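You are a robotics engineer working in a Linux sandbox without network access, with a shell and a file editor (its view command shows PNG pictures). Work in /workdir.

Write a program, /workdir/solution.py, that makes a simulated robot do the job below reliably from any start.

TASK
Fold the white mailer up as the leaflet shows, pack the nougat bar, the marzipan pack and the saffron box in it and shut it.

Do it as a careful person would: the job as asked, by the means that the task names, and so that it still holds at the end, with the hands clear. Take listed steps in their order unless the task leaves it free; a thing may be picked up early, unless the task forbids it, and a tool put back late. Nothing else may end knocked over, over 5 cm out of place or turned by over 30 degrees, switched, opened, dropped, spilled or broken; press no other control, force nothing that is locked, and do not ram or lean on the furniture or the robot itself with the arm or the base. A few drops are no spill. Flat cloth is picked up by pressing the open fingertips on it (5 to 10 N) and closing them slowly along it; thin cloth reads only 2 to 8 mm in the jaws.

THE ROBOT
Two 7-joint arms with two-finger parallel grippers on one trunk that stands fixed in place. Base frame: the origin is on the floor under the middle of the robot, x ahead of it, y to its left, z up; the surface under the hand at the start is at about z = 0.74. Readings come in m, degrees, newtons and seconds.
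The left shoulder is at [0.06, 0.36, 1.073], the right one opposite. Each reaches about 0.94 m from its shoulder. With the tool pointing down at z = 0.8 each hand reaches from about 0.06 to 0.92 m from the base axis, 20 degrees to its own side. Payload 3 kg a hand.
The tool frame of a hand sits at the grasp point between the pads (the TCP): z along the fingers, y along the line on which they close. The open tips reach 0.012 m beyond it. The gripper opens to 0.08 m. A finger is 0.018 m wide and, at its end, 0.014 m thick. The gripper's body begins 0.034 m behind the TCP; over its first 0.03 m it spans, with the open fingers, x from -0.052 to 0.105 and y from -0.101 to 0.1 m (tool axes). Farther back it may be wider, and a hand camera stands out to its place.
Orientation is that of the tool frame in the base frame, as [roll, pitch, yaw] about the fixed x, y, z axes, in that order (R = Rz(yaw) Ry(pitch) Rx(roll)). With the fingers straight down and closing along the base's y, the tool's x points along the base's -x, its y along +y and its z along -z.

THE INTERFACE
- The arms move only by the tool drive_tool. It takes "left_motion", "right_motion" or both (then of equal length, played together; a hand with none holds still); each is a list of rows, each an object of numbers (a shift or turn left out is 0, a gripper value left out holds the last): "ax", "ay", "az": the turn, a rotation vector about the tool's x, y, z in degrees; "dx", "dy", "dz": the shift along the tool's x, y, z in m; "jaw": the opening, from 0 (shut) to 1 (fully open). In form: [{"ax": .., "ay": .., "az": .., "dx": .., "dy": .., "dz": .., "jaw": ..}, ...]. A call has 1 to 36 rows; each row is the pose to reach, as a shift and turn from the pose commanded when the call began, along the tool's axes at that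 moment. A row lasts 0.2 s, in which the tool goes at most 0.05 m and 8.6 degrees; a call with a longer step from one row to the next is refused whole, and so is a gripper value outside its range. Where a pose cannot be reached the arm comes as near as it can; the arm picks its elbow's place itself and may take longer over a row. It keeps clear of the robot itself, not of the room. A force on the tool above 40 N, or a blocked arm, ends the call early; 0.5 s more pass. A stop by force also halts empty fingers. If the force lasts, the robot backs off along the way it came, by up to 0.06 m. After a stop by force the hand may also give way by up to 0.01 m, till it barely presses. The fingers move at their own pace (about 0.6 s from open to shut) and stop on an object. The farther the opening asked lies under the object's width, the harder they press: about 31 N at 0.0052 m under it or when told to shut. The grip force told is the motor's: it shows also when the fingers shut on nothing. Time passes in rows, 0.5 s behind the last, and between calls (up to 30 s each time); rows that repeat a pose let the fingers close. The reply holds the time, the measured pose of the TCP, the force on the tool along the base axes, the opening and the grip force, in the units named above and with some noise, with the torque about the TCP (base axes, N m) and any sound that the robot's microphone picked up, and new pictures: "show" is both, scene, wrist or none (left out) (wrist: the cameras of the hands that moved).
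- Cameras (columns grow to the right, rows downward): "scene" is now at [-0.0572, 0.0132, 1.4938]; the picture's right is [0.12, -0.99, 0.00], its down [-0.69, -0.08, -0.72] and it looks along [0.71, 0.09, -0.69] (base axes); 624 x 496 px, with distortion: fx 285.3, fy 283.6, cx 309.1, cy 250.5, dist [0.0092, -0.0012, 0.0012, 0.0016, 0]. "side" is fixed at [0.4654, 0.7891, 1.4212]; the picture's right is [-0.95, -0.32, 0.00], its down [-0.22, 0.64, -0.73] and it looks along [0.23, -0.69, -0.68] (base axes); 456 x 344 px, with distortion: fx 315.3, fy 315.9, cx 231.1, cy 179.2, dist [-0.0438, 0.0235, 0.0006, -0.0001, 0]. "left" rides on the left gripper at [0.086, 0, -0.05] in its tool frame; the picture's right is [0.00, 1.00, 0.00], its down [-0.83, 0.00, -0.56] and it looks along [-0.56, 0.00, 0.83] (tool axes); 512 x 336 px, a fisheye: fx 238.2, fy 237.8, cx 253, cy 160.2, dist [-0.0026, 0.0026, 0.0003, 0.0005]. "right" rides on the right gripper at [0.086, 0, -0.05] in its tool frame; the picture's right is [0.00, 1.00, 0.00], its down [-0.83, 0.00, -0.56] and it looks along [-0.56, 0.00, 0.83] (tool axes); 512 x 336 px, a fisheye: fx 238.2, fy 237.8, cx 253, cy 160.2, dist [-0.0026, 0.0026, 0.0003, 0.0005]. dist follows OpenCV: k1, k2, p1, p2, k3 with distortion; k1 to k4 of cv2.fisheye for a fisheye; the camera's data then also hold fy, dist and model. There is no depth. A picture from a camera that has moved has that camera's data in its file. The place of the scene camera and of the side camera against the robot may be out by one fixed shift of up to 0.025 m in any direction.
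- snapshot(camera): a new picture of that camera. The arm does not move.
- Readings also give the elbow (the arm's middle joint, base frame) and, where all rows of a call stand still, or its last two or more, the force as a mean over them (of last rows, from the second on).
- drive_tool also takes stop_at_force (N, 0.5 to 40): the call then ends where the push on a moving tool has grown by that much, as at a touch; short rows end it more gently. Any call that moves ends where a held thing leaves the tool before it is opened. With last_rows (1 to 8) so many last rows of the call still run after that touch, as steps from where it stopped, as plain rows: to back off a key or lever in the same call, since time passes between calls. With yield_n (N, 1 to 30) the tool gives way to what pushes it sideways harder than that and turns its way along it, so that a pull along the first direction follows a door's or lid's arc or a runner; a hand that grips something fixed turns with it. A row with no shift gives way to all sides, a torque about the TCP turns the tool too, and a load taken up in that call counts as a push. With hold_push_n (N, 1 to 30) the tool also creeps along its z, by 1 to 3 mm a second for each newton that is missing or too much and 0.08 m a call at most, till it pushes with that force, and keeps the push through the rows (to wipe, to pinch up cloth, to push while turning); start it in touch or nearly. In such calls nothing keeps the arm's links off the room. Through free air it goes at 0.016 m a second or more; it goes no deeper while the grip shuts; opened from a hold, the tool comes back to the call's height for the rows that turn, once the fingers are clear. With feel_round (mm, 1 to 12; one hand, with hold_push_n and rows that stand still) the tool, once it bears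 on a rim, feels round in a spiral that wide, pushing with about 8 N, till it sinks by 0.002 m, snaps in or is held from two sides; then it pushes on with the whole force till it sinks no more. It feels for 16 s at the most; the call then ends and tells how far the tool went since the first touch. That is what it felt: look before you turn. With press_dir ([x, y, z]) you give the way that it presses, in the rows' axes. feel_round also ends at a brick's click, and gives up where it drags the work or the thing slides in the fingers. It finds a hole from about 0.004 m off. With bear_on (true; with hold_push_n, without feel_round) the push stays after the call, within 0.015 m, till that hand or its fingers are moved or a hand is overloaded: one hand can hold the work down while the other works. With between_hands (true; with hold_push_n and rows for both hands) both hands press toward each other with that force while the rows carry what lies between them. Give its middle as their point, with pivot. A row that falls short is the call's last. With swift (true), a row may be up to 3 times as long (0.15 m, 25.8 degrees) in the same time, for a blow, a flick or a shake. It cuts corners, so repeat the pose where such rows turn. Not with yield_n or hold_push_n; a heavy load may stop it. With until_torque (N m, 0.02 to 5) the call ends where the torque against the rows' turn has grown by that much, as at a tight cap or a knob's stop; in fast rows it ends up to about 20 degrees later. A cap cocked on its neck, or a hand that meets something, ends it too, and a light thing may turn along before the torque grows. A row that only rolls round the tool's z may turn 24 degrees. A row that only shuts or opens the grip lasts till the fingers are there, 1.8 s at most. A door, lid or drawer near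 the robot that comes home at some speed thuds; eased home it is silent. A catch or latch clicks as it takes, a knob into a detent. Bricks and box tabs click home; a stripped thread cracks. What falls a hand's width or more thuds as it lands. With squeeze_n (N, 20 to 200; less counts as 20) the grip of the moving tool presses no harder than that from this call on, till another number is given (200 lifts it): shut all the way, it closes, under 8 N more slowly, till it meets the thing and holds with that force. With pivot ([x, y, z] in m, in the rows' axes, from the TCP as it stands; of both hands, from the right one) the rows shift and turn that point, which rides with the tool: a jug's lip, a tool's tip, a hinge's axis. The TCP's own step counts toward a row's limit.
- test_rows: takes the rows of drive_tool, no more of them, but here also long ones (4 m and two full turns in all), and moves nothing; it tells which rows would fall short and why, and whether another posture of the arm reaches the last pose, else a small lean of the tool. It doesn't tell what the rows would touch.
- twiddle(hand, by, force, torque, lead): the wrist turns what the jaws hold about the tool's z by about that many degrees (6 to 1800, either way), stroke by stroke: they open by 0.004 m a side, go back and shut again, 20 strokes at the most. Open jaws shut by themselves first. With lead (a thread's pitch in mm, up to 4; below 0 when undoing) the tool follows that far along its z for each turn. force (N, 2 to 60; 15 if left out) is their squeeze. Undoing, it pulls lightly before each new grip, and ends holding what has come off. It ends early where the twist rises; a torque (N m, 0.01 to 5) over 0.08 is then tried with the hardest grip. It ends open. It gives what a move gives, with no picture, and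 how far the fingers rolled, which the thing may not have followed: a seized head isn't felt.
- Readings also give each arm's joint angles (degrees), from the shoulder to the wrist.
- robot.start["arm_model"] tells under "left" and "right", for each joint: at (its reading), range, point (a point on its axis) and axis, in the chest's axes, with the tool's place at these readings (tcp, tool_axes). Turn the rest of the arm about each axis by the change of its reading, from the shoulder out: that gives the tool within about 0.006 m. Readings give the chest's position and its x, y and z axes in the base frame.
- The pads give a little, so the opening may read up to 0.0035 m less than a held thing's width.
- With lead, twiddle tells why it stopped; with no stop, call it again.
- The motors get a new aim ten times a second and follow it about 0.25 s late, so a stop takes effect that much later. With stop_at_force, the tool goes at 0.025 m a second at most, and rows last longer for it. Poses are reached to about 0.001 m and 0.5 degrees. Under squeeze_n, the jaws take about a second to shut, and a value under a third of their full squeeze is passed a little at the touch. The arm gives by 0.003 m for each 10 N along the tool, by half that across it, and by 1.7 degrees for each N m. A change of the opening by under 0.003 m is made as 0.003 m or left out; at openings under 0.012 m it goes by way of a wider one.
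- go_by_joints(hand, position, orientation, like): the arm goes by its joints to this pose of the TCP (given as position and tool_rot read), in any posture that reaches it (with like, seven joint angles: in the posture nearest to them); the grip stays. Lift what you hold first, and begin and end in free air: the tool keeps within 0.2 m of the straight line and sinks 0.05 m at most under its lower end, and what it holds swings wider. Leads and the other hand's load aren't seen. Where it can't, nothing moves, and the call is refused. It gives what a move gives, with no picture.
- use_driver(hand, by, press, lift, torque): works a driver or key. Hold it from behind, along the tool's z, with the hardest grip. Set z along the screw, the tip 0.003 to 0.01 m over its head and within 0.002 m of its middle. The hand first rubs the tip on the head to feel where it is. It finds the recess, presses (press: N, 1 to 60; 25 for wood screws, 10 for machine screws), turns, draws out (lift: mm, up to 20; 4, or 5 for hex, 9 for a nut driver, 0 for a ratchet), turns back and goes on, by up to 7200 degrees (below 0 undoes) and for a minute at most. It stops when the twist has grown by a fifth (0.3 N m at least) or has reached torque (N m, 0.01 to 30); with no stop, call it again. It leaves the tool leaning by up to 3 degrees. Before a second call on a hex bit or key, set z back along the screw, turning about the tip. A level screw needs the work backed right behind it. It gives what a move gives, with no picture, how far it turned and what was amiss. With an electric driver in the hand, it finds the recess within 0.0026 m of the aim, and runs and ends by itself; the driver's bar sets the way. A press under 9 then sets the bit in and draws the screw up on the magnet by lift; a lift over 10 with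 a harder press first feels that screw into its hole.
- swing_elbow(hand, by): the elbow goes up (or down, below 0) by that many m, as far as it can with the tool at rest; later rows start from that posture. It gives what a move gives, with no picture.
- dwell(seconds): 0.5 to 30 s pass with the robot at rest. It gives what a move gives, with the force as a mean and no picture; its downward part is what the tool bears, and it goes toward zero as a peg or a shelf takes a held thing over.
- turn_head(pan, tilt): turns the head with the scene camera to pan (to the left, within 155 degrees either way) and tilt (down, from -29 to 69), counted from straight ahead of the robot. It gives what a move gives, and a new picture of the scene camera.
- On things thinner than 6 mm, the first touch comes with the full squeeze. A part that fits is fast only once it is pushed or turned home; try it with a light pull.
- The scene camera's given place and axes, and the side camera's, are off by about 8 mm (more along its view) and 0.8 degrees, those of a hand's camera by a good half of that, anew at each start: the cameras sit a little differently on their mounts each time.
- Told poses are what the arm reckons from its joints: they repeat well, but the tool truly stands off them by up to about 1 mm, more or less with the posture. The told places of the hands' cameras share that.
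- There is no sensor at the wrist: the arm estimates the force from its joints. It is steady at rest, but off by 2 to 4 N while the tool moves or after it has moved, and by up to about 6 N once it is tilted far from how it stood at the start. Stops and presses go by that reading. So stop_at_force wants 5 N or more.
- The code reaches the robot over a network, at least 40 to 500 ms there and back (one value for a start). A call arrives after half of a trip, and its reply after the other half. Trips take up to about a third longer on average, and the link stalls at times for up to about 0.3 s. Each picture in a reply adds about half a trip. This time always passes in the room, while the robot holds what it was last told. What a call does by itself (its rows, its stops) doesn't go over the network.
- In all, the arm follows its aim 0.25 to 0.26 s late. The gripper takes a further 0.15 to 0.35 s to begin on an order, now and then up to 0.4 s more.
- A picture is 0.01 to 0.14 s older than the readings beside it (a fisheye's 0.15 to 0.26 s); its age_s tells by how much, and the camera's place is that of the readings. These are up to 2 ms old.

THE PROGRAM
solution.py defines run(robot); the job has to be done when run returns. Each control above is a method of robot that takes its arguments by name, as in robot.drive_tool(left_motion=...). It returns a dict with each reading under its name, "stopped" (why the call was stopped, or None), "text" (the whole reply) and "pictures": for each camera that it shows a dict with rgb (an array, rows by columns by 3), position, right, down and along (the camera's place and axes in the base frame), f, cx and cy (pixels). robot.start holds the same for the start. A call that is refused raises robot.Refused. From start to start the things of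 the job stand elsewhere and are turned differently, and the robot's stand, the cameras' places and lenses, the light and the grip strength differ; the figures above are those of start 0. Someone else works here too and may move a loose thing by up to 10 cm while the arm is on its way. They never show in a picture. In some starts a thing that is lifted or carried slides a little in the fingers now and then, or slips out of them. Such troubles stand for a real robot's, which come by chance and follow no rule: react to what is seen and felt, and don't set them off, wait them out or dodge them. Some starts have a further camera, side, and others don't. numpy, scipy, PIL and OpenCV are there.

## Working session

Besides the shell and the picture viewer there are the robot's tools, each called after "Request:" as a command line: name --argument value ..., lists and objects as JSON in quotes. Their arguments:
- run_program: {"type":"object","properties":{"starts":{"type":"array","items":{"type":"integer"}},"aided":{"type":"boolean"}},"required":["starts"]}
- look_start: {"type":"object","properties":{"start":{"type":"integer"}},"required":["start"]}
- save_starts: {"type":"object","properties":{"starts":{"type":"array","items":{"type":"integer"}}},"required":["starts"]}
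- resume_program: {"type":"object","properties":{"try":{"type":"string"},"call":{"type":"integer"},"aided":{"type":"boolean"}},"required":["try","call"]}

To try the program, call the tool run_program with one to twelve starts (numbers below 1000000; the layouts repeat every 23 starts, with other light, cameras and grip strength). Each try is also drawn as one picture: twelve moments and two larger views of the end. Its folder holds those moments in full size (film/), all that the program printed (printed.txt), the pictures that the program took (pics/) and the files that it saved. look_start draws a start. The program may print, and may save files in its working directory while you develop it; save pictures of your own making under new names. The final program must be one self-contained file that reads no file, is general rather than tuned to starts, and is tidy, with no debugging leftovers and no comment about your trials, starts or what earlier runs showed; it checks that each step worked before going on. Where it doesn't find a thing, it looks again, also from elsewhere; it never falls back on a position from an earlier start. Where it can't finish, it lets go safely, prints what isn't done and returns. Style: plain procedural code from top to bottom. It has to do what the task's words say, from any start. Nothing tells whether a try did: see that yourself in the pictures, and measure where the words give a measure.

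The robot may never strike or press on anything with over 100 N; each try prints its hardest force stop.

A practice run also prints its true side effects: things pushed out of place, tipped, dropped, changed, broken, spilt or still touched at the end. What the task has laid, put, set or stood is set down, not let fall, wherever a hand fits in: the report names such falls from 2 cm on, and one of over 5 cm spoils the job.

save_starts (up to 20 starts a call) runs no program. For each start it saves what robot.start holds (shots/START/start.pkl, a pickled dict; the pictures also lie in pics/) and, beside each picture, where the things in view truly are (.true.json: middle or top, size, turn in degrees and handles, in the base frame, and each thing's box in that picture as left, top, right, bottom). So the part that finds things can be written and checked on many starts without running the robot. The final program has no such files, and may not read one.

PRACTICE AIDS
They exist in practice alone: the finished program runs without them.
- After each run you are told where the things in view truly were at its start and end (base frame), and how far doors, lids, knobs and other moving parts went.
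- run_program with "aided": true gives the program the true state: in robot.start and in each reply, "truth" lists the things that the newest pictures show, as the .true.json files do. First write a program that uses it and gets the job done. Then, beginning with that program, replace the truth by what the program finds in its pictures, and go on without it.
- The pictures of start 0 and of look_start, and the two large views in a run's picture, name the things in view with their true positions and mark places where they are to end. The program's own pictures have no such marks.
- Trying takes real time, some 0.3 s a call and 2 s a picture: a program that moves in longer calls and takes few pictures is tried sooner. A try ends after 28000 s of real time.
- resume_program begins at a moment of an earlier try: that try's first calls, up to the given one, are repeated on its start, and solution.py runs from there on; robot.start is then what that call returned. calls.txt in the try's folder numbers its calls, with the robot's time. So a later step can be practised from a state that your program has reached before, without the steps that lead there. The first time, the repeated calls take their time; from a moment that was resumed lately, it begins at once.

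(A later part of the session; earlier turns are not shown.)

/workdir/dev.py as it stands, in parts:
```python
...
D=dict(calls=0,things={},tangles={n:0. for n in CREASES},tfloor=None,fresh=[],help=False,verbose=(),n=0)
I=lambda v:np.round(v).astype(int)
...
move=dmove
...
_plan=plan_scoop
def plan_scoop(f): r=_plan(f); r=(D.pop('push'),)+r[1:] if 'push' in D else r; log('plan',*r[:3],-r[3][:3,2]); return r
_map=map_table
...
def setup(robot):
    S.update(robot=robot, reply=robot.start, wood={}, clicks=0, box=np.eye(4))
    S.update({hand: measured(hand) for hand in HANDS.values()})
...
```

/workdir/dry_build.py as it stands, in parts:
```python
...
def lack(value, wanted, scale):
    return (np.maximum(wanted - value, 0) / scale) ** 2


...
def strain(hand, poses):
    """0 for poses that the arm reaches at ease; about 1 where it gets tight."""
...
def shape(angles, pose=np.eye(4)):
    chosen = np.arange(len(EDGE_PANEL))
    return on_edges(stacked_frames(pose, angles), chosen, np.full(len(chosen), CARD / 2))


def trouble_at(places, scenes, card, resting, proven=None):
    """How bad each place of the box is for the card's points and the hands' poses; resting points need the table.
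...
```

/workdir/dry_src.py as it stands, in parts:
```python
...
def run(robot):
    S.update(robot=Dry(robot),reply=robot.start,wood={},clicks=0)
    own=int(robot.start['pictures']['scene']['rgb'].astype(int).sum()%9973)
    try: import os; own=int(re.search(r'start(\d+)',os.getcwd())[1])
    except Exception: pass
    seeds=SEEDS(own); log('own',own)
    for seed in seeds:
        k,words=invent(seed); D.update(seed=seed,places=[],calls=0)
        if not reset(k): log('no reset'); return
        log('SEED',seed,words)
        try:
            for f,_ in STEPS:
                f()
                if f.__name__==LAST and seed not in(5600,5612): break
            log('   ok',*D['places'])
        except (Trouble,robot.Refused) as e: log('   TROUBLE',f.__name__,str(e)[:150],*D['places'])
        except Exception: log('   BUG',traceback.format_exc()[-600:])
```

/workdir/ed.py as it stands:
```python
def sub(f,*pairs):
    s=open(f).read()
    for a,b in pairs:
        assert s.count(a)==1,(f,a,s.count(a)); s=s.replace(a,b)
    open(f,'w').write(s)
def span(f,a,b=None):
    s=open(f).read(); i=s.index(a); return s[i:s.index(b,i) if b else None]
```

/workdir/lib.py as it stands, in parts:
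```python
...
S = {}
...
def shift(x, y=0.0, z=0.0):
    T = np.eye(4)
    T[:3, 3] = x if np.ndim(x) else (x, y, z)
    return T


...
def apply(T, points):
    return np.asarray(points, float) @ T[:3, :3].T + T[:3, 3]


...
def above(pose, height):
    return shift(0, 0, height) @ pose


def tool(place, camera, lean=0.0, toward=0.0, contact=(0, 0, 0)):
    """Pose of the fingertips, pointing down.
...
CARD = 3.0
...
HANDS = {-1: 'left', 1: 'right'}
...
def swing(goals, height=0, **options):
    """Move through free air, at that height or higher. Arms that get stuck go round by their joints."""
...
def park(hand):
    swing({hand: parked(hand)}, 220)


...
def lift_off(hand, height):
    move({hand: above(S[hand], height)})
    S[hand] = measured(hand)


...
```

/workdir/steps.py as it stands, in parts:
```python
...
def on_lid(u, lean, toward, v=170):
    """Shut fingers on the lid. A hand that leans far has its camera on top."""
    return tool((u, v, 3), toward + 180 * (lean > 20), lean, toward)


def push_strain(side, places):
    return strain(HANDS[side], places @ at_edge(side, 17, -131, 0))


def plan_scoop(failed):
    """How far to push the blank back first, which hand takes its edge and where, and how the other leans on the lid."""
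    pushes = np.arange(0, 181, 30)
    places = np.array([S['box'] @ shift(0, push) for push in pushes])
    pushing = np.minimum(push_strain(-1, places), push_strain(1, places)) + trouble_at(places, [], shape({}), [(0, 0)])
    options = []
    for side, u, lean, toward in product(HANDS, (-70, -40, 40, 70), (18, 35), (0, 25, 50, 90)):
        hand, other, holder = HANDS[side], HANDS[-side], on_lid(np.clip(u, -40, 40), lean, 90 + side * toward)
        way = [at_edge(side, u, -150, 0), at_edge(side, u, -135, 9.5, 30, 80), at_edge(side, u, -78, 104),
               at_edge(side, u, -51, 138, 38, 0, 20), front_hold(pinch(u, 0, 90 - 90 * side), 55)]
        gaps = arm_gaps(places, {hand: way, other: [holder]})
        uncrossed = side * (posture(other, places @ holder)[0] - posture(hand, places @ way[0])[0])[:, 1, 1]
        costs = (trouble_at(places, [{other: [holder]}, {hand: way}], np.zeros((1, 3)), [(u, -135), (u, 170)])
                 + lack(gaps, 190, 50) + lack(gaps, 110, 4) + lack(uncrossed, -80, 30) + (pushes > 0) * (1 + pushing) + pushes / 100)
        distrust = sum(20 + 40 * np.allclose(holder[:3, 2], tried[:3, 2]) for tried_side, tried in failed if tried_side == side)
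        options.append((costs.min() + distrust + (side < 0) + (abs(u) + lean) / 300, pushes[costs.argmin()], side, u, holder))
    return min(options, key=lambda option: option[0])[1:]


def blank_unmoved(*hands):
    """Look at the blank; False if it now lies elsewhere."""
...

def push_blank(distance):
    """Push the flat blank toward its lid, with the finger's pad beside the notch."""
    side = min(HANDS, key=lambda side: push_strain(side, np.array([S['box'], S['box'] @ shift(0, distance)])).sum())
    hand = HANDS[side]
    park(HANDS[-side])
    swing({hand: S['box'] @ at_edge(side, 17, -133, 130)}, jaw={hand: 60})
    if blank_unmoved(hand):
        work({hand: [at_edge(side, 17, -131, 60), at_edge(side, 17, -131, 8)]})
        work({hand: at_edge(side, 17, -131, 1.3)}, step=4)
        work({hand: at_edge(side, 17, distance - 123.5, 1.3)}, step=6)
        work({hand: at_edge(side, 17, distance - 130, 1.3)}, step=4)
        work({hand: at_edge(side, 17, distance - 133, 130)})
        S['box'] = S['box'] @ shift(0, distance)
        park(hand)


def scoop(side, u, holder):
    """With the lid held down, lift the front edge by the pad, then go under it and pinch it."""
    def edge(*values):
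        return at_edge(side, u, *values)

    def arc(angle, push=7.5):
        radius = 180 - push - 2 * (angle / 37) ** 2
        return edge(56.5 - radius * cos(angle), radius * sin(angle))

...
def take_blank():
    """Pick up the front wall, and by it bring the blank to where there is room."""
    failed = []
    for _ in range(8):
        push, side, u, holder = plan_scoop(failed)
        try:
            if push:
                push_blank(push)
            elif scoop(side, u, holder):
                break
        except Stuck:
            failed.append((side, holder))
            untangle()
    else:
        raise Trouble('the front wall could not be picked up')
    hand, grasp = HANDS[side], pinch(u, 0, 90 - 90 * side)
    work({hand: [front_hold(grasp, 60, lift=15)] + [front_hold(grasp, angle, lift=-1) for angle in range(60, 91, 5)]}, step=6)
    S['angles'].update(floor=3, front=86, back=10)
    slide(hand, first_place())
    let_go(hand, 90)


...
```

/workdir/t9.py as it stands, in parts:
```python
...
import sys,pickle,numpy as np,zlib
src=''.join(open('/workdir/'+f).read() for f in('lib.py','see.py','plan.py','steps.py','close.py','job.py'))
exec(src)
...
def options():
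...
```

Request:
run_program --starts '[13,7,4]' --aided true

```text
start 13: the program ran to its end; ended at 73 s after 41 calls; force stops 1, the hardest at 40 N; side effects: parcel is still touched; picture: runs/121_start13/film.png
truly, at the start (base frame, m): white mailer middle [0.683, 0.226, 0.741], turned 11.0 degrees; nougat bar middle [0.765, -0.306, 0.754], turned -151.0 degrees; white mailer inside top [0.682, 0.23, 0.743], turned 11.0 degrees; marzipan pack middle [0.725, -0.231, 0.755], turned -151.0 degrees; saffron box middle [0.684, -0.157, 0.754], turned -151.0 degrees; white mailer back wall middle [0.665, 0.315, 0.741], turned to -0.0 degrees (shut 90.0, open 0.0); white mailer left outer wall middle [0.553, 0.2, 0.741], turned to -0.0 degrees (shut 90.0, open 0.0); white mailer left back ear middle [0.548, 0.29, 0.741], turned to 0.0 degrees (shut 90.0, open 0.0); white mailer front wall middle [0.7, 0.138, 0.741], turned to 0.0 degrees (shut 90.0, open 0.0); white mailer left wall top middle [0.517, 0.193, 0.741], turned to 0.0 degrees (shut 90.0, open 0.0); white mailer left front ear middle [0.583, 0.116, 0.741], turned to -0.0 degrees (shut 90.0, open 0.0); white mailer lid middle [0.647, 0.401, 0.741], turned to -0.0 degrees (shut 90.0, open 0.0); white mailer left inner wall middle [0.482, 0.186, 0.741], turned to 0.0 degrees (shut 90.0, open 0.0); white mailer left lid wing middle [0.538, 0.379, 0.741], turned to 0.0 degrees (shut 90.0, open 0.0); white mailer right back ear middle [0.783, 0.337, 0.741], turned to 0.0 degrees (shut 90.0, open 0.0); white mailer right outer wall middle [0.812, 0.253, 0.741], turned to -0.0 degrees (shut 90.0, open 0.0)
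truly, at the end (base frame, m): white mailer middle [0.655, 0.206, 0.742], turned 8.0 degrees; nougat bar middle [0.765, -0.306, 0.754], turned -151.0 degrees; white mailer inside top [0.654, 0.21, 0.743], turned 8.0 degrees; marzipan pack middle [0.725, -0.231, 0.755], turned -151.0 degrees; saffron box middle [0.684, -0.157, 0.754], turned -151.0 degrees; white mailer front wall middle [0.667, 0.117, 0.742], turned to 0.0 degrees (shut 90.0, open 0.0); white mailer back wall middle [0.643, 0.295, 0.741], turned to -0.0 degrees (shut 90.0, open 0.0); white mailer left outer wall middle [0.524, 0.189, 0.742], turned to 0.0 degrees (shut 90.0, open 0.0); white mailer left front ear middle [0.547, 0.102, 0.742], turned to 0.0 degrees (shut 90.0, open 0.0); white mailer left back ear middle [0.524, 0.278, 0.742], turned to 0.0 degrees (shut 90.0, open 0.0); white mailer right outer wall middle [0.786, 0.223, 0.742], turned to 0.0 degrees (shut 90.0, open 0.0); white mailer left wall top middle [0.487, 0.184, 0.742], turned to -0.0 degrees (shut 90.0, open 0.0); white mailer right front ear middle [0.785, 0.134, 0.742], turned to 0.0 degrees (shut 90.0, open 0.0); white mailer right back ear middle [0.762, 0.31, 0.742], turned to 0.0 degrees (shut 90.0, open 0.0); white mailer right wall top middle [0.822, 0.228, 0.742], turned to 0.0 degrees (shut 90.0, open 0.0); white mailer left inner wall middle [0.451, 0.179, 0.742], turned to -0.0 degrees (shut 90.0, open 0.0)
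truly, parts that move: white mailer back wall turns from 90 (shut) to 0 (open) degrees: -0 at the start, -0 to -0 on the way, -0 at the end; white mailer left outer wall turns from 90 (shut) to 0 (open) degrees: -0 at the start, -0 to -0 on the way, 0 at the end; white mailer left back ear turns from 90 (shut) to 0 (open) degrees: 0 at the start, 0 to 0 on the way, 0 at the end; white mailer front wall turns from 90 (shut) to 0 (open) degrees: 0 at the start, 0 to 0 on the way, 0 at the end; white mailer left wall top turns from 90 (shut) to 0 (open) degrees: 0 at the start, 0 to 0 on the way, -0 at the end; white mailer left front ear turns from 90 (shut) to 0 (open) degrees: -0 at the start, -0 to -0 on the way, 0 at the end; white mailer lid turns from 90 (shut) to 0 (open) degrees: -0 at the start, -0 to -0 on the way, 0 at the end; white mailer left inner wall turns from 90 (shut) to 0 (open) degrees: 0 at the start, 0 to 0 on the way, -0 at the end

start 7: the program ran to its end; ended at 87 s after 57 calls; force stops 0; side effects: none; picture: runs/121_start7/film.png
truly, at the start (base frame, m): white mailer middle [0.663, 0.187, 0.741], turned -13.0 degrees; nougat bar middle [0.764, -0.192, 0.754], turned -98.0 degrees; white mailer inside top [0.663, 0.191, 0.743], turned -13.0 degrees; marzipan pack middle [0.68, -0.18, 0.755], turned -98.0 degrees; saffron box middle [0.596, -0.168, 0.754], turned -98.0 degrees; white mailer left wall top middle [0.498, 0.224, 0.741], turned to 0.0 degrees (shut 90.0, open 0.0); white mailer left inner wall middle [0.462, 0.232, 0.741], turned to 0.0 degrees (shut 90.0, open 0.0); white mailer left outer wall middle [0.534, 0.216, 0.741], turned to -0.0 degrees (shut 90.0, open 0.0); white mailer left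 front ear middle [0.526, 0.127, 0.741], turned to -0.0 degrees (shut 90.0, open 0.0); goods tray middle [0.68, -0.18, 0.746], turned -98.0 degrees; white mailer left back ear middle [0.565, 0.3, 0.741], turned to 0.0 degrees (shut 90.0, open 0.0); white mailer front wall middle [0.643, 0.099, 0.741], turned to 0.0 degrees (shut 90.0, open 0.0); white mailer back wall middle [0.682, 0.275, 0.741], turned to -0.0 degrees (shut 90.0, open 0.0); white mailer left lid wing middle [0.592, 0.385, 0.741], turned to 0.0 degrees (shut 90.0, open 0.0); white mailer lid middle [0.701, 0.361, 0.741], turned to -0.0 degrees (shut 90.0, open 0.0); white mailer right front ear middle [0.76, 0.074, 0.741], turned to -0.0 degrees (shut 90.0, open 0.0)
truly, at the end (base frame, m): white mailer middle [0.665, 0.225, 0.742], turned -12.0 degrees; nougat bar middle [0.764, -0.192, 0.754], turned -98.0 degrees; white mailer inside top [0.665, 0.229, 0.743], turned -12.0 degrees; marzipan pack middle [0.68, -0.18, 0.755], turned -98.0 degrees; saffron box middle [0.596, -0.168, 0.754], turned -98.0 degrees; white mailer left lid wing middle [0.592, 0.423, 0.742], turned to 0.0 degrees (shut 90.0, open 0.0); goods tray middle [0.68, -0.18, 0.746], turned -98.0 degrees; white mailer tuck flap middle [0.719, 0.482, 0.742], turned to 0.0 degrees (shut 90.0, open 0.0); white mailer lid middle [0.702, 0.4, 0.742], turned to 0.0 degrees (shut 90.0, open 0.0); white mailer left back ear middle [0.566, 0.337, 0.742], turned to 0.0 degrees (shut 90.0, open 0.0); yellow t-shirt middle [0.891, 0.618, 0.777], its own corners (two of the hem, then the upper outer ends) [[0.888, 0.622, 0.769], [0.897, 0.613, 0.746], [0.913, 0.687, 0.746], [0.902, 0.538, 0.766]], the middle of its top edge [0.953, 0.622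, 0.75], 21% lying open
truly, parts that move: white mailer left wall top turns from 90 (shut) to 0 (open) degrees: 0 at the start, 0 to 0 on the way, 0 at the end; white mailer left inner wall turns from 90 (shut) to 0 (open) degrees: 0 at the start, 0 to 0 on the way, 0 at the end; white mailer left outer wall turns from 90 (shut) to 0 (open) degrees: -0 at the start, -0 to -0 on the way, 0 at the end; white mailer left front ear turns from 90 (shut) to 0 (open) degrees: -0 at the start, -0 to -0 on the way, 0 at the end; white mailer left back ear turns from 90 (shut) to 0 (open) degrees: 0 at the start, 0 to 0 on the way, 0 at the end; white mailer front wall turns from 90 (shut) to 0 (open) degrees: 0 at the start, 0 to 0 on the way, -0 at the end; white mailer back wall turns from 90 (shut) to 0 (open) degrees: -0 at the start, -0 to -0 on the way, -0 at the end; white mailer left lid wing turns from 90 (shut) to 0 (open) degrees: 0 at the start, 0 to 0 on the way, 0 at the end

start 4: the program ran to its end; ended at 70 s after 41 calls; force stops 1, the hardest at 40 N; side effects: parcel is still touched; picture: runs/121_start4/film.png
truly, at the start (base frame, m): white mailer middle [0.636, 0.171, 0.741], turned -25.0 degrees; nougat bar middle [0.652, -0.266, 0.754], turned -105.0 degrees; white mailer inside top [0.638, 0.175, 0.743], turned -25.0 degrees; marzipan pack middle [0.57, -0.244, 0.755], turned -105.0 degrees; saffron box middle [0.488, -0.222, 0.754], turned -105.0 degrees; goods tray middle [0.57, -0.244, 0.746], turned -105.0 degrees; white mailer back wall middle [0.674, 0.253, 0.741], turned to -0.0 degrees (shut 90.0, open 0.0); white mailer left outer wall middle [0.516, 0.227, 0.741], turned to -0.0 degrees (shut 90.0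, open 0.0); white mailer left back ear middle [0.564, 0.302, 0.741], turned to 0.0 degrees (shut 90.0, open 0.0); white mailer front wall middle [0.598, 0.09, 0.741], turned to 0.0 degrees (shut 90.0, open 0.0); white mailer left wall top middle [0.483, 0.242, 0.741], turned to 0.0 degrees (shut 90.0, open 0.0); white mailer left front ear middle [0.49, 0.141, 0.741], turned to -0.0 degrees (shut 90.0, open 0.0); white mailer lid middle [0.711, 0.333, 0.741], turned to -0.0 degrees (shut 90.0, open 0.0); white mailer right outer wall middle [0.756, 0.116, 0.741], turned to -0.0 degrees (shut 90.0, open 0.0); white mailer right back ear middle [0.782, 0.201, 0.741], turned to 0.0 degrees (shut 90.0, open 0.0); white mailer left inner wall middle [0.45, 0.257, 0.741], turned to 0.0 degrees (shut 90.0, open 0.0)
truly, at the end (base frame, m): white mailer middle [0.571, 0.107, 0.742], turned -26.0 degrees; nougat bar middle [0.652, -0.266, 0.754], turned -105.0 degrees; white mailer inside top [0.573, 0.11, 0.743], turned -26.0 degrees; marzipan pack middle [0.57, -0.244, 0.755], turned -105.0 degrees; saffron box middle [0.488, -0.222, 0.754], turned -105.0 degrees; white mailer front wall middle [0.533, 0.026, 0.742], turned to 0.0 degrees (shut 90.0, open 0.0); white mailer back wall middle [0.61, 0.188, 0.742], turned to -0.0 degrees (shut 90.0, open 0.0); white mailer left outer wall middle [0.452, 0.164, 0.742], turned to 0.0 degrees (shut 90.0, open 0.0); white mailer left front ear middle [0.425, 0.079, 0.742], turned to 0.0 degrees (shut 90.0, open 0.0); white mailer right outer wall middle [0.691, 0.05, 0.742], turned to 0.0 degrees (shut 90.0, open 0.0); white mailer right front ear middle [0.642, -0.025, 0.742], turned to 0.0 degrees (shut 90.0, open 0.0);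 white mailer left back ear middle [0.501, 0.239, 0.742], turned to 0.0 degrees (shut 90.0, open 0.0); white mailer left wall top middle [0.419, 0.18, 0.742], turned to -0.0 degrees (shut 90.0, open 0.0); white mailer right back ear middle [0.718, 0.135, 0.742], turned to 0.0 degrees (shut 90.0, open 0.0); white mailer right wall top middle [0.724, 0.034, 0.742], turned to 0.0 degrees (shut 90.0, open 0.0); white mailer lid middle [0.649, 0.268, 0.741], turned to 0.0 degrees (shut 90.0, open 0.0)
truly, parts that move: white mailer back wall turns from 90 (shut) to 0 (open) degrees: -0 at the start, -0 to -0 on the way, -0 at the end; white mailer left outer wall turns from 90 (shut) to 0 (open) degrees: -0 at the start, -0 to -0 on the way, 0 at the end; white mailer left back ear turns from 90 (shut) to 0 (open) degrees: 0 at the start, 0 to 0 on the way, 0 at the end; white mailer front wall turns from 90 (shut) to 0 (open) degrees: 0 at the start, 0 to 0 on the way, 0 at the end; white mailer left wall top turns from 90 (shut) to 0 (open) degrees: 0 at the start, 0 to 0 on the way, -0 at the end; white mailer left front ear turns from 90 (shut) to 0 (open) degrees: -0 at the start, -0 to -0 on the way, 0 at the end; white mailer lid turns from 90 (shut) to 0 (open) degrees: -0 at the start, -0 to -0 on the way, 0 at the end; white mailer right outer wall turns from 90 (shut) to 0 (open) degrees: -0 at the start, -0 to -0 on the way, 0 at the end
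```

```bash
cd /workdir && ./fin && for f in runs/121*/log.txt; do echo $f; cut -c1-150 $f; done
```

```text
unused top []
1697 lines, longest 139
runs/121_start13/log.txt
9 survey [683 226] 11 err [-0.5 -0.6] -0.4 [-2.6  2.7  0.8  0.3 -0.3 -0.2] [ 2.8  7.2  3.8 -0.4 -0.2  0.4]
13 blank_unmoved ok 124/124 was [ 0 -1] -0 err [0.4 1.4] -0.4    
19 DRAG left 10 [-100    0    0] went [-85   0] turn -4.3 [5 0 6]
21 blank_unmoved ok 119/119 was [35 -3] 4 err [0.5 0.9] -0.4    
25 blank_unmoved ok 137/138 was [1 1] -0 err [0.2 1. ] -0.4    
31 DRAG left 6 [   0 -100    0] went [  4 -69] turn -0.6 [-1  4  7]
33 blank_unmoved ok 132/134 was [-1 21] 0 err [-0.   0.4] -0.4    
37 blank_unmoved ok 136/137 was [0 0] -0 err [0.7 0.4] -0.3    
41 BUG Traceback (most recent call last):
  File "solution.py", line 1847, in run
    for way,force in (((-100,0,0),10),((0,-100,0),6),((70,70,0),16)): drag(np.array(way,float),force)
                                                                      ~~~~^^^^^^^^^^^^^^^^^^^^^^^^^^^
  File "solution.py", line 1837, in drag
    move({hand: [S[hand]] * 8 + [shift(way) @ S[hand]]}, step=6, hold_push_n=force)
    ~~~~^^^^^^^^^^^^^^^^^^^^^^^^^^^^^^^^^^^^^^^^^^^^^^^^^^^^^^^^^^^^^^^^^^^^^^^^^^^
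  File "solution.py", line 1766, in dmove
    r=_move(*a,**k)
  File "solution.py", line 218, in move
    raise (Stuck if 'other arm' in stop else Trouble)(stop)
<run_path>.Trouble: stopped in row 23 (left hand): the force on the tool passed its limit at 40 N (the readings are from after the stop); the commande

runs/121_start4/log.txt
9 survey [636 171] -25 err [-0.1  0.6] -0.1 [-1.6  4.8 -7.6 -0.1  0.3  0.5] [ 5.   2.4  7.   0.1  0.3 -0.5]
13 blank_unmoved ok 179/179 was [0 1] -0 err [1. 2.] -0.2    
19 DRAG left 10 [-100    0    0] went [-90   0] turn -3.7 [ 4 -1 10]
21 blank_unmoved ok 173/173 was [36 21] 3 err [0.5 1.8] -0.2    
25 blank_unmoved ok 159/160 was [0 2] -0 err [-0.3  1.7] -0.2    
31 DRAG right 6 [   0 -100    0] went [  2 -88] turn 2.7 [-1  3  9]
33 blank_unmoved ok 158/158 was [-18  35] -3 err [0.  1.4] -0.2    
37 blank_unmoved ok 155/155 was [0 1] -0 err [-0.1  1. ] -0.2    
41 BUG Traceback (most recent call last):
  File "solution.py", line 1847, in run
    for way,force in (((-100,0,0),10),((0,-100,0),6),((70,70,0),16)): drag(np.array(way,float),force)
                                                                      ~~~~^^^^^^^^^^^^^^^^^^^^^^^^^^^
  File "solution.py", line 1837, in drag
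    move({hand: [S[hand]] * 8 + [shift(way) @ S[hand]]}, step=6, hold_push_n=force)
    ~~~~^^^^^^^^^^^^^^^^^^^^^^^^^^^^^^^^^^^^^^^^^^^^^^^^^^^^^^^^^^^^^^^^^^^^^^^^^^^
  File "solution.py", line 1766, in dmove
    r=_move(*a,**k)
  File "solution.py", line 218, in move
    raise (Stuck if 'other arm' in stop else Trouble)(stop)
<run_path>.Trouble: stopped in row 16 (right hand): the force on the tool passed its limit at 40 N (the readings are from after the stop); the command

runs/121_start7/log.txt
9 survey [663 187] -13 err [-0.8 -0.4] -0.1 [ 3.1 -2.5 -2.3  0.3 -0.1  0.1] [ 3.3  1.1 -3.1  0.2 -0.4  0.1]
13 blank_unmoved ok 167/167 was [-1  0] -0 err [-0.2  0.7] -0.2    
19 DRAG left 10 [-100    0    0] went [-82   0] turn -3.6 [6 0 9]
21 blank_unmoved ok 161/161 was [30  9] 3 err [-0.4  0.5] -0.2    
25 blank_unmoved ok 160/160 was [0 1] -0 err [-0.3  0.4] -0.2    
31 DRAG left 6 [   0 -100    0] went [  2 -84] turn 2.4 [0 3 6]
33 blank_unmoved ok 161/162 was [-10  32] -3 err [-0.1  0.4] -0.2    
37 blank_unmoved ok 160/160 was [0 0] -0 err [-0.1  0.3] -0.2    
43 DRAG left 16 [70 70  0] went [67 62] turn 0.3 [-9 -4 17]
45 blank_unmoved ok 158/158 was [-25 -34] -0 err [0.  0.6] -0.1    
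50 blank_unmoved ok 80/84 was [0 1] -0 err [-0.5  0.4] -0.1    
57 PUSH [0 0] turn 0.0
```

```bash
cd /workdir && cat > e.py <<'EOF'
from ed import *
sub('steps.py',
(span('steps.py','def push_strain','    options = []\n    for side, u, lean'),'''def plan_scoop(failed):
    """How far to draw the blank aside first, which hand takes its edge and where, and how the other leans on the lid."""
    ways = np.array([(x, y, 0) for x in range(-180, 181, 45) for y in range(-180, 181, 45)])
    places = np.array([shift(way) @ S['box'] for way in ways])
    drawing = ways.any(1) * (8 + trouble_at(places, [], shape({}), [(0, 0)])) + np.linalg.norm(ways, axis=1) / 60
'''),
("lack(uncrossed, -80, 30) + (pushes > 0) * (1 + pushing) + pushes / 100)","lack(uncrossed, -80, 30) + drawing)"),
("pushes[costs.argmin()], side","ways[costs.argmin()], side"),
(span('steps.py','def push_blank','def scoop'),'''def draw_blank(way):
    """Draw the flat blank along, with the shut fingertips on its floor; it lags behind them a little."""
    stroke = way * min(1.25, 110 / np.linalg.norm(way))
    start = tool(apply(S['box'], (0, 0, CARD)) - 0.15 * stroke, 180)
    side = min(HANDS, key=lambda side: strain(HANDS[side], np.array([start, shift(stroke) @ start])).sum())
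    hand = HANDS[side]
    park(HANDS[-side])
    swing({hand: above(start, 170)}, jaw={hand: 0})
    if blank_unmoved(hand):
        move({hand: above(start, 37)})
        move({hand: above(start, 6)}, step=10)
        with suppress(Trouble):
            move({hand: [S[hand]] * 8 + [shift(stroke) @ S[hand]]}, step=6, hold_push_n=7)
        S['box'] = shift(0.8 * (S[hand] - start)[:3, 3] * (1, 1, 0)) @ S['box']
        lift_off(hand, 170)
        blank_unmoved(hand)
        park(hand)


'''),
('''    for _ in range(8):
        push, side, u, holder = plan_scoop(failed)
        try:
            if push:
                push_blank(push)
''','''    for _ in range(10):
        way, side, u, holder = plan_scoop(failed)
        try:
            if way.any():
                draw_blank(way)
'''))
sub('dev.py',("r=(D.pop('push'),)+r[1:] if 'push' in D else r;","r=(np.array(D.pop('way')),)+r[1:] if 'way' in D else r;"))
EOF
python3 e.py && ./fin && cat > t10.py <<'EOF'
from t9 import *
import time
for s in eval(sys.argv[1]):
    w=setup(s); o=options()[0]; t=time.time(); p=plan_scoop([]); t=time.time()-t; side=o[2]; old=(o[1]>0,o[2],o[3],I(-100*on_lid(0,o[4],90+side*o[5])[:3,2]).tolist()); new=(p[0].any(),p[1],p[2],I(-100*p[3][:3,2]).tolist())
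    if old==new and not old[0]: print(w,'same'); continue
    out=[]
    for k in range(6):
        if not p[0].any(): break
        way=p[0]; stroke=way*min(1.25,110/np.linalg.norm(way)); out.append(way[:2]); S['box']=shift(0.8*stroke)@S['box']; p=plan_scoop([])
    o=[x for x in options() if x[1]==0][:1]
    print(w,*out,'->',I(S['box'][:2,3]),*p[1:3],I(-100*p[3][:3,2]),'%.1fs'%t,*['c%.1f gap %.0f'%(x[0],x[6]) for x in o])
EOF
python3 t10.py "list(range(23))+[5606,5607,5610,7906,7909,1014,3314,7910,5611,7901,7904,7903,1011,5609,3301,5600,3302,5630,1026,5634]" | grep -v "real.*same"
```

```text
unused top []
1696 lines, longest 139
seed 5606 [532 297] -118 -> [532 297] 1 70 [-44  37  82] 0.3s c3.8 gap 127
seed 5607 [475 298] -117 -> [475 298] 1 40 [-44  37  82] 0.3s c7.9 gap 155
seed 5610 [565 252] -110 same
seed 7906 [491 281] -116 -> [491 281] 1 70 [-44  37  82] 0.3s c4.5 gap 139
seed 7909 [527 262] -118 -> [527 262] 1 70 [-44  37  82] 0.3s c3.5 gap 117
seed 1014 [728 244]   44 [-90 -45] -> [649 204] 1 -70 [-57   0  82] 0.3s c2.2 gap 248
seed 3314 [701 187]   41 [-45   0] -> [656 187] 1 -70 [-57   0  82] 0.3s c1.9 gap 248
seed 7910 [733 176]   42 [-45 -45] -> [688 131] 1 -70 [-57   0  82] 0.3s c2.3 gap 248
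seed 5611 [592  66] -110 same
seed 7901 [623 136]  -47 [-90  45] -> [544 175] 1 40 [ 0 31 95] 0.3s c4.2 gap 209
seed 7904 [566 304] -118 same
seed 7903 [625 165]  -96 same
seed 1011 [539 213] -116 same
seed 5609 [529 252] -113 same
seed 3301 [528 291] -106 same
seed 5600 [475 217] -105 same
seed 3302 [729 248]    7 [-45   0] -> [684 248] 1 -70 [ 0 31 95] 0.3s c0.7 gap 250
seed 5630 [731 262]   -3 [-45 -45] -> [686 217] 1 -70 [ 0 31 95] 0.3s c0.3 gap 248
seed 1026 [455 220] -124 -> [455 220] 1 70 [-57   0  82] 0.3s c5.1 gap 147
seed 5634 [521 328] -114 -> [521 328] 1 40 [-44  37  82] 0.3s c5.6 gap 134
```

```bash
cd /workdir && sed -i 's/ and seed not in(5600,5612): break/: break/' dry_src.py && ./mkdry "{10:[5630,1026],33:[1014,7901],56:[3314,7910,5610]}[own]+list(range(own*100+50,own*100+72))" take_blank
```

```text
137290
```

Request:
run_program --starts '[10,33,56]' --aided true

```text
start 10: the program ran to its end; ended at 2107 s after 755 calls; force stops 1, the hardest at 52 N; side effects: none; picture: runs/122_start10/film.png
truly, at the start (base frame, m): white mailer middle [0.677, 0.221, 0.741], turned -47.0 degrees; nougat bar middle [0.84, -0.095, 0.754], turned -40.0 degrees; white mailer inside top [0.68, 0.224, 0.743], turned -47.0 degrees; marzipan pack middle [0.785, -0.16, 0.755], turned -40.0 degrees; saffron box middle [0.73, -0.224, 0.754], turned -40.0 degrees; white mailer left outer wall middle [0.587, 0.318, 0.741], turned to -0.0 degrees (shut 90.0, open 0.0); white mailer left wall top middle [0.562, 0.345, 0.741], turned to -0.0 degrees (shut 90.0, open 0.0); white mailer left inner wall middle [0.538, 0.371, 0.741], turned to 0.0 degrees (shut 90.0, open 0.0); white mailer left back ear middle [0.661, 0.369, 0.741],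 turned to 0.0 degrees (shut 90.0, open 0.0); white mailer left front ear middle [0.531, 0.249, 0.741], turned to -0.0 degrees (shut 90.0, open 0.0); white mailer back wall middle [0.743, 0.282, 0.741], turned to -0.0 degrees (shut 90.0, open 0.0); white mailer left lid wing middle [0.732, 0.424, 0.741], turned to 0.0 degrees (shut 90.0, open 0.0); white mailer front wall middle [0.611, 0.16, 0.741], turned to 0.0 degrees (shut 90.0, open 0.0); white mailer lid middle [0.808, 0.342, 0.741], turned to -0.0 degrees (shut 90.0, open 0.0); goods tray middle [0.785, -0.16, 0.746], turned -40.0 degrees; white mailer right back ear middle [0.824, 0.193, 0.741], turned to 0.0 degrees (shut 90.0, open 0.0)
truly, at the end (base frame, m): white mailer middle [0.681, 0.215, 0.742], turned -43.0 degrees; nougat bar middle [0.859, -0.114, 0.754], turned -47.0 degrees; white mailer inside top [0.684, 0.218, 0.743], turned -43.0 degrees; marzipan pack middle [0.798, -0.173, 0.755], turned -47.0 degrees; saffron box middle [0.736, -0.231, 0.754], turned -47.0 degrees; white mailer front wall middle [0.62, 0.149, 0.742], turned to -0.0 degrees (shut 90.0, open 0.0); white mailer left front ear middle [0.533, 0.232, 0.742], turned to -0.0 degrees (shut 90.0, open 0.0); white mailer right front ear middle [0.709, 0.068, 0.742], turned to 0.0 degrees (shut 90.0, open 0.0); white mailer left outer wall middle [0.585, 0.305, 0.742], turned to -0.0 degrees (shut 90.0, open 0.0); white mailer left wall top middle [0.558, 0.33, 0.742], turned to -0.0 degrees (shut 90.0, open 0.0); white mailer right outer wall middle [0.778, 0.125, 0.742], turned to 0.0 degrees (shut 90.0, open 0.0); white mailer left inner wall middle [0.531, 0.355, 0.742], turned to 0.0 degrees (shut 90.0, open 0.0); white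 mailer right wall top middle [0.805, 0.1, 0.742], turned to 0.0 degrees (shut 90.0, open 0.0); white mailer back wall middle [0.743, 0.281, 0.742], turned to -0.0 degrees (shut 90.0, open 0.0); white mailer right inner wall middle [0.831, 0.075, 0.742], turned to -0.0 degrees (shut 90.0, open 0.0); white mailer left back ear middle [0.654, 0.361, 0.742], turned to 0.0 degrees (shut 90.0, open 0.0)
truly, parts that move: white mailer left outer wall turns from 90 (shut) to 0 (open) degrees: -0 at the start, -0 to -0 on the way, -0 at the end; white mailer left wall top turns from 90 (shut) to 0 (open) degrees: -0 at the start, -0 to 0.1 on the way, -0 at the end; white mailer left inner wall turns from 90 (shut) to 0 (open) degrees: 0 at the start, 0 to 0 on the way, 0 at the end; white mailer left back ear turns from 90 (shut) to 0 (open) degrees: 0 at the start, 0 to 0 on the way, 0 at the end; white mailer left front ear turns from 90 (shut) to 0 (open) degrees: -0 at the start, -0.2 to -0 on the way, -0 at the end; white mailer back wall turns from 90 (shut) to 0 (open) degrees: -0 at the start, -0 to -0 on the way, -0 at the end; white mailer left lid wing turns from 90 (shut) to 0 (open) degrees: 0 at the start, 0 to 0 on the way, 0 at the end; white mailer front wall turns from 90 (shut) to 0 (open) degrees: 0 at the start, -0.3 to 0 on the way, -0 at the end

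start 33: the program ran to its end; ended at 1934 s after 712 calls; force stops 0; side effects: none; picture: runs/122_start33/film.png
truly, at the start (base frame, m): white mailer middle [0.677, 0.221, 0.741], turned -47.0 degrees; nougat bar middle [0.84, -0.095, 0.754], turned -40.0 degrees; white mailer inside top [0.68, 0.224, 0.743], turned -47.0 degrees; marzipan pack middle [0.785, -0.16, 0.755], turned -40.0 degrees; saffron box middle [0.73, -0.224, 0.754], turned -40.0 degrees; white mailer left front ear middle [0.531, 0.249, 0.741], turned to -0.0 degrees (shut 90.0, open 0.0); white mailer left wall top middle [0.562, 0.345, 0.741], turned to -0.0 degrees (shut 90.0, open 0.0); white mailer left inner wall middle [0.538, 0.371, 0.741], turned to 0.0 degrees (shut 90.0, open 0.0); white mailer left outer wall middle [0.587, 0.318, 0.741], turned to -0.0 degrees (shut 90.0, open 0.0); white mailer left back ear middle [0.661, 0.369, 0.741], turned to 0.0 degrees (shut 90.0, open 0.0); white mailer front wall middle [0.611, 0.16, 0.741], turned to 0.0 degrees (shut 90.0, open 0.0); goods tray middle [0.785, -0.16, 0.746], turned -40.0 degrees; white mailer back wall middle [0.743, 0.282, 0.741], turned to -0.0 degrees (shut 90.0, open 0.0); white mailer left lid wing middle [0.732, 0.424, 0.741], turned to 0.0 degrees (shut 90.0, open 0.0); white mailer right front ear middle [0.694, 0.073, 0.741], turned to -0.0 degrees (shut 90.0, open 0.0); white mailer lid middle [0.808, 0.342, 0.741], turned to -0.0 degrees (shut 90.0, open 0.0)
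truly, at the end (base frame, m): white mailer middle [0.668, 0.159, 0.742], turned -42.0 degrees; nougat bar middle [0.859, -0.111, 0.754], turned -46.0 degrees; white mailer inside top [0.671, 0.162, 0.743], turned -42.0 degrees; marzipan pack middle [0.798, -0.17, 0.755], turned -46.0 degrees; saffron box middle [0.736, -0.229, 0.754], turned -46.0 degrees; white mailer right front ear middle [0.697, 0.012, 0.742], turned to 0.1 degrees (shut 90.0, open 0.0); white mailer front wall middle [0.608, 0.092, 0.742], turned to 0.0 degrees (shut 90.0, open 0.0); white mailer right outer wall middle [0.766, 0.07, 0.742], turned to 0.1 degrees (shut 90.0, open 0.0); white mailer right wall top middle [0.793, 0.045, 0.742], turned to -0.0 degrees (shut 90.0, open 0.0); white mailer left front ear middle [0.52, 0.174, 0.742], turned to -0.0 degrees (shut 90.0, open 0.0); white mailer right inner wall middle [0.82, 0.021, 0.742], turned to -0.0 degrees (shut 90.0, open 0.0); white mailer right back ear middle [0.816, 0.143, 0.742], turned to 0.0 degrees (shut 90.0, open 0.0); white mailer left outer wall middle [0.57, 0.248, 0.742], turned to -0.0 degrees (shut 90.0, open 0.0); white mailer back wall middle [0.729, 0.225, 0.742], turned to -0.0 degrees (shut 90.0, open 0.0); goods tray middle [0.798, -0.17, 0.746], turned -46.0 degrees; white mailer left wall top middle [0.543, 0.272, 0.742], turned to 0.0 degrees (shut 90.0, open 0.0)
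truly, parts that move: white mailer left front ear turns from 90 (shut) to 0 (open) degrees: -0 at the start, -0 to -0 on the way, -0 at the end; white mailer left wall top turns from 90 (shut) to 0 (open) degrees: -0 at the start, -0 to -0 on the way, 0 at the end; white mailer left inner wall turns from 90 (shut) to 0 (open) degrees: 0 at the start, 0 to 0 on the way, 0 at the end; white mailer left outer wall turns from 90 (shut) to 0 (open) degrees: -0 at the start, -0 to -0 on the way, -0 at the end; white mailer left back ear turns from 90 (shut) to 0 (open) degrees: 0 at the start, 0 to 0 on the way, 0 at the end; white mailer front wall turns from 90 (shut) to 0 (open) degrees: 0 at the start, 0 to 0 on the way, 0 at the end; white mailer back wall turns from 90 (shut) to 0 (open) degrees: -0 at the start, -0 to -0 on the way, -0 at the end; white mailer left lid wing turns from 90 (shut) to 0 (open) degrees: 0 at the start, 0 to 0 on the way, 0 at the end

start 56: the program ran to its end; ended at 2278 s after 823 calls; force stops 1, the hardest at 40 N; side effects: none; picture: runs/122_start56/film.png
truly, at the start (base frame, m): white mailer middle [0.677, 0.221, 0.741], turned -47.0 degrees; nougat bar middle [0.84, -0.095, 0.754], turned -40.0 degrees; white mailer inside top [0.68, 0.224, 0.743], turned -47.0 degrees; marzipan pack middle [0.785, -0.16, 0.755], turned -40.0 degrees; saffron box middle [0.73, -0.224, 0.754], turned -40.0 degrees; white mailer left front ear middle [0.53, 0.249, 0.741], turned to -0.0 degrees (shut 90.0, open 0.0); white mailer front wall middle [0.611, 0.16, 0.741], turned to 0.0 degrees (shut 90.0, open 0.0); white mailer left outer wall middle [0.587, 0.318, 0.741], turned to -0.0 degrees (shut 90.0,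 open 0.0); white mailer left wall top middle [0.562, 0.345, 0.741], turned to -0.0 degrees (shut 90.0, open 0.0); white mailer left inner wall middle [0.538, 0.371, 0.741], turned to 0.0 degrees (shut 90.0, open 0.0); white mailer left back ear middle [0.66, 0.369, 0.741], turned to 0.0 degrees (shut 90.0, open 0.0); white mailer right front ear middle [0.694, 0.073, 0.741], turned to -0.0 degrees (shut 90.0, open 0.0); white mailer back wall middle [0.743, 0.282, 0.741], turned to -0.0 degrees (shut 90.0, open 0.0); white mailer right outer wall middle [0.767, 0.124, 0.741], turned to -0.0 degrees (shut 90.0, open 0.0); white mailer right wall top middle [0.792, 0.097, 0.741], turned to 0.0 degrees (shut 90.0, open 0.0); white mailer left lid wing middle [0.732, 0.424, 0.741], turned to 0.0 degrees (shut 90.0, open 0.0)
truly, at the end (base frame, m): white mailer middle [0.7, 0.198, 0.742], turned -50.0 degrees; nougat bar middle [0.854, -0.105, 0.754], turned -44.0 degrees; white mailer inside top [0.703, 0.201, 0.743], turned -50.0 degrees; marzipan pack middle [0.795, -0.165, 0.755], turned -45.0 degrees; saffron box middle [0.735, -0.226, 0.754], turned -44.0 degrees; white mailer front wall middle [0.632, 0.14, 0.742], turned to 0.0 degrees (shut 90.0, open 0.0); white mailer left front ear middle [0.555, 0.232, 0.742], turned to -0.0 degrees (shut 90.0, open 0.0); white mailer right front ear middle [0.71, 0.049, 0.742], turned to 0.0 degrees (shut 90.0, open 0.0); white mailer left outer wall middle [0.614, 0.298, 0.742], turned to 0.0 degrees (shut 90.0, open 0.0); white mailer left wall top middle [0.59, 0.326, 0.742], turned to 0.0 degrees (shut 90.0, open 0.0); white mailer left inner wall middle [0.567, 0.354, 0.742], turned to 0.0 degrees (shut 90.0, open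 0.0); white mailer right outer wall middle [0.786, 0.098, 0.742], turned to 0.0 degrees (shut 90.0, open 0.0); white mailer right wall top middle [0.81, 0.069, 0.742], turned to 0.0 degrees (shut 90.0, open 0.0); white mailer back wall middle [0.769, 0.256, 0.742], turned to -0.0 degrees (shut 90.0, open 0.0); white mailer left back ear middle [0.69, 0.347, 0.742], turned to 0.0 degrees (shut 90.0, open 0.0); white mailer right inner wall middle [0.833, 0.042, 0.742], turned to -0.0 degrees (shut 90.0, open 0.0)
truly, parts that move: white mailer left front ear turns from 90 (shut) to 0 (open) degrees: -0 at the start, -0 to -0 on the way, -0 at the end; white mailer front wall turns from 90 (shut) to 0 (open) degrees: 0 at the start, 0 to 0 on the way, 0 at the end; white mailer left outer wall turns from 90 (shut) to 0 (open) degrees: -0 at the start, -0 to -0 on the way, 0 at the end; white mailer left wall top turns from 90 (shut) to 0 (open) degrees: -0 at the start, -0 to -0 on the way, 0 at the end; white mailer left inner wall turns from 90 (shut) to 0 (open) degrees: 0 at the start, 0 to 0 on the way, 0 at the end; white mailer left back ear turns from 90 (shut) to 0 (open) degrees: 0 at the start, 0 to 0 on the way, 0 at the end; white mailer right front ear turns from 90 (shut) to 0 (open) degrees: -0 at the start, -0 to -0 on the way, 0 at the end; white mailer back wall turns from 90 (shut) to 0 (open) degrees: -0 at the start, -0 to -0 on the way, -0 at the end
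```

```bash
cd /workdir && ./fin && ./dq 122 | grep -v "elbows_up" | grep -v "reset:" | cut -c1-170; grep -h "plan" runs/122*/dry.txt | grep -vc "plan \[0 0 0\]"
```

```text
unused top []
1696 lines, longest 139
1026 base 14 blank [455 220] -124 tray [519 -171] 156 | plan [0 0 0] -1 -70 [24 20 95]
    5 swing:295/scoop:899 left row 13: meet the other arm; 0.007 m and 4.0 of 26
    refused by_joints:275/<genexpr>:302 it found no way there; nothing moved
    ok [498 152]-40
1050 base 7 blank [553 310] -115 tray [609 -192] -34 | plan [0 0 0] -1 -70 [57 0 82]
    26 swing:295/park:329 right row 3: joint 7; 0.014 m and 0.0 of 22
    ok [570 80]-20
1056 base 15 blank [496 343] -115 tray [603 -109] -44 | plan [0 0 0] -1 40 [57 0 82]
    13 swing:295/scoop:899 left row 19: meet the other arm; 0.011 m and 1.0 of 20
    refused by_joints:275/<genexpr>:302 it found no way there; nothing moved
    ok [570 152]-20
3353 base 9 blank [496 236] -102 tray [672 -203] -163 | plan [0 0 0] -1 70 [24 20 95]
    6 swing:295/scoop:899 left row 12: meet the other arm; 0.004 m and 4.0 of 23
    refused by_joints:275/<genexpr>:302 it found no way there; nothing moved
    ok [570 92]-20
5610 base 15 blank [565 252] -110 tray [509 -99] -89 | plan [0 0 0] -1 40 [57 0 82]
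    14 scoop:910/take_blank:940 right row 2: meet the other arm; 0.01 m and 8.0 of 4
    40 scoop:911/take_blank:940 left row 2: joint 6; 0.004 m and 0.0 of 4
    ok [570 104]-20
5650 base 3 blank [552 290] -113 tray [666 -155] -161 | plan [0 0 0] -1 40 [57 0 82]
    13 scoop:909/take_blank:940 right row 3: meet the other arm; 0.007 m and 0.0 of 3
    14 scoop:910/take_blank:940 right row 1: meet the other arm; 0.009 m and 7.0 of 4
    ok [582 128]-20
0 of 73 failed
19
```

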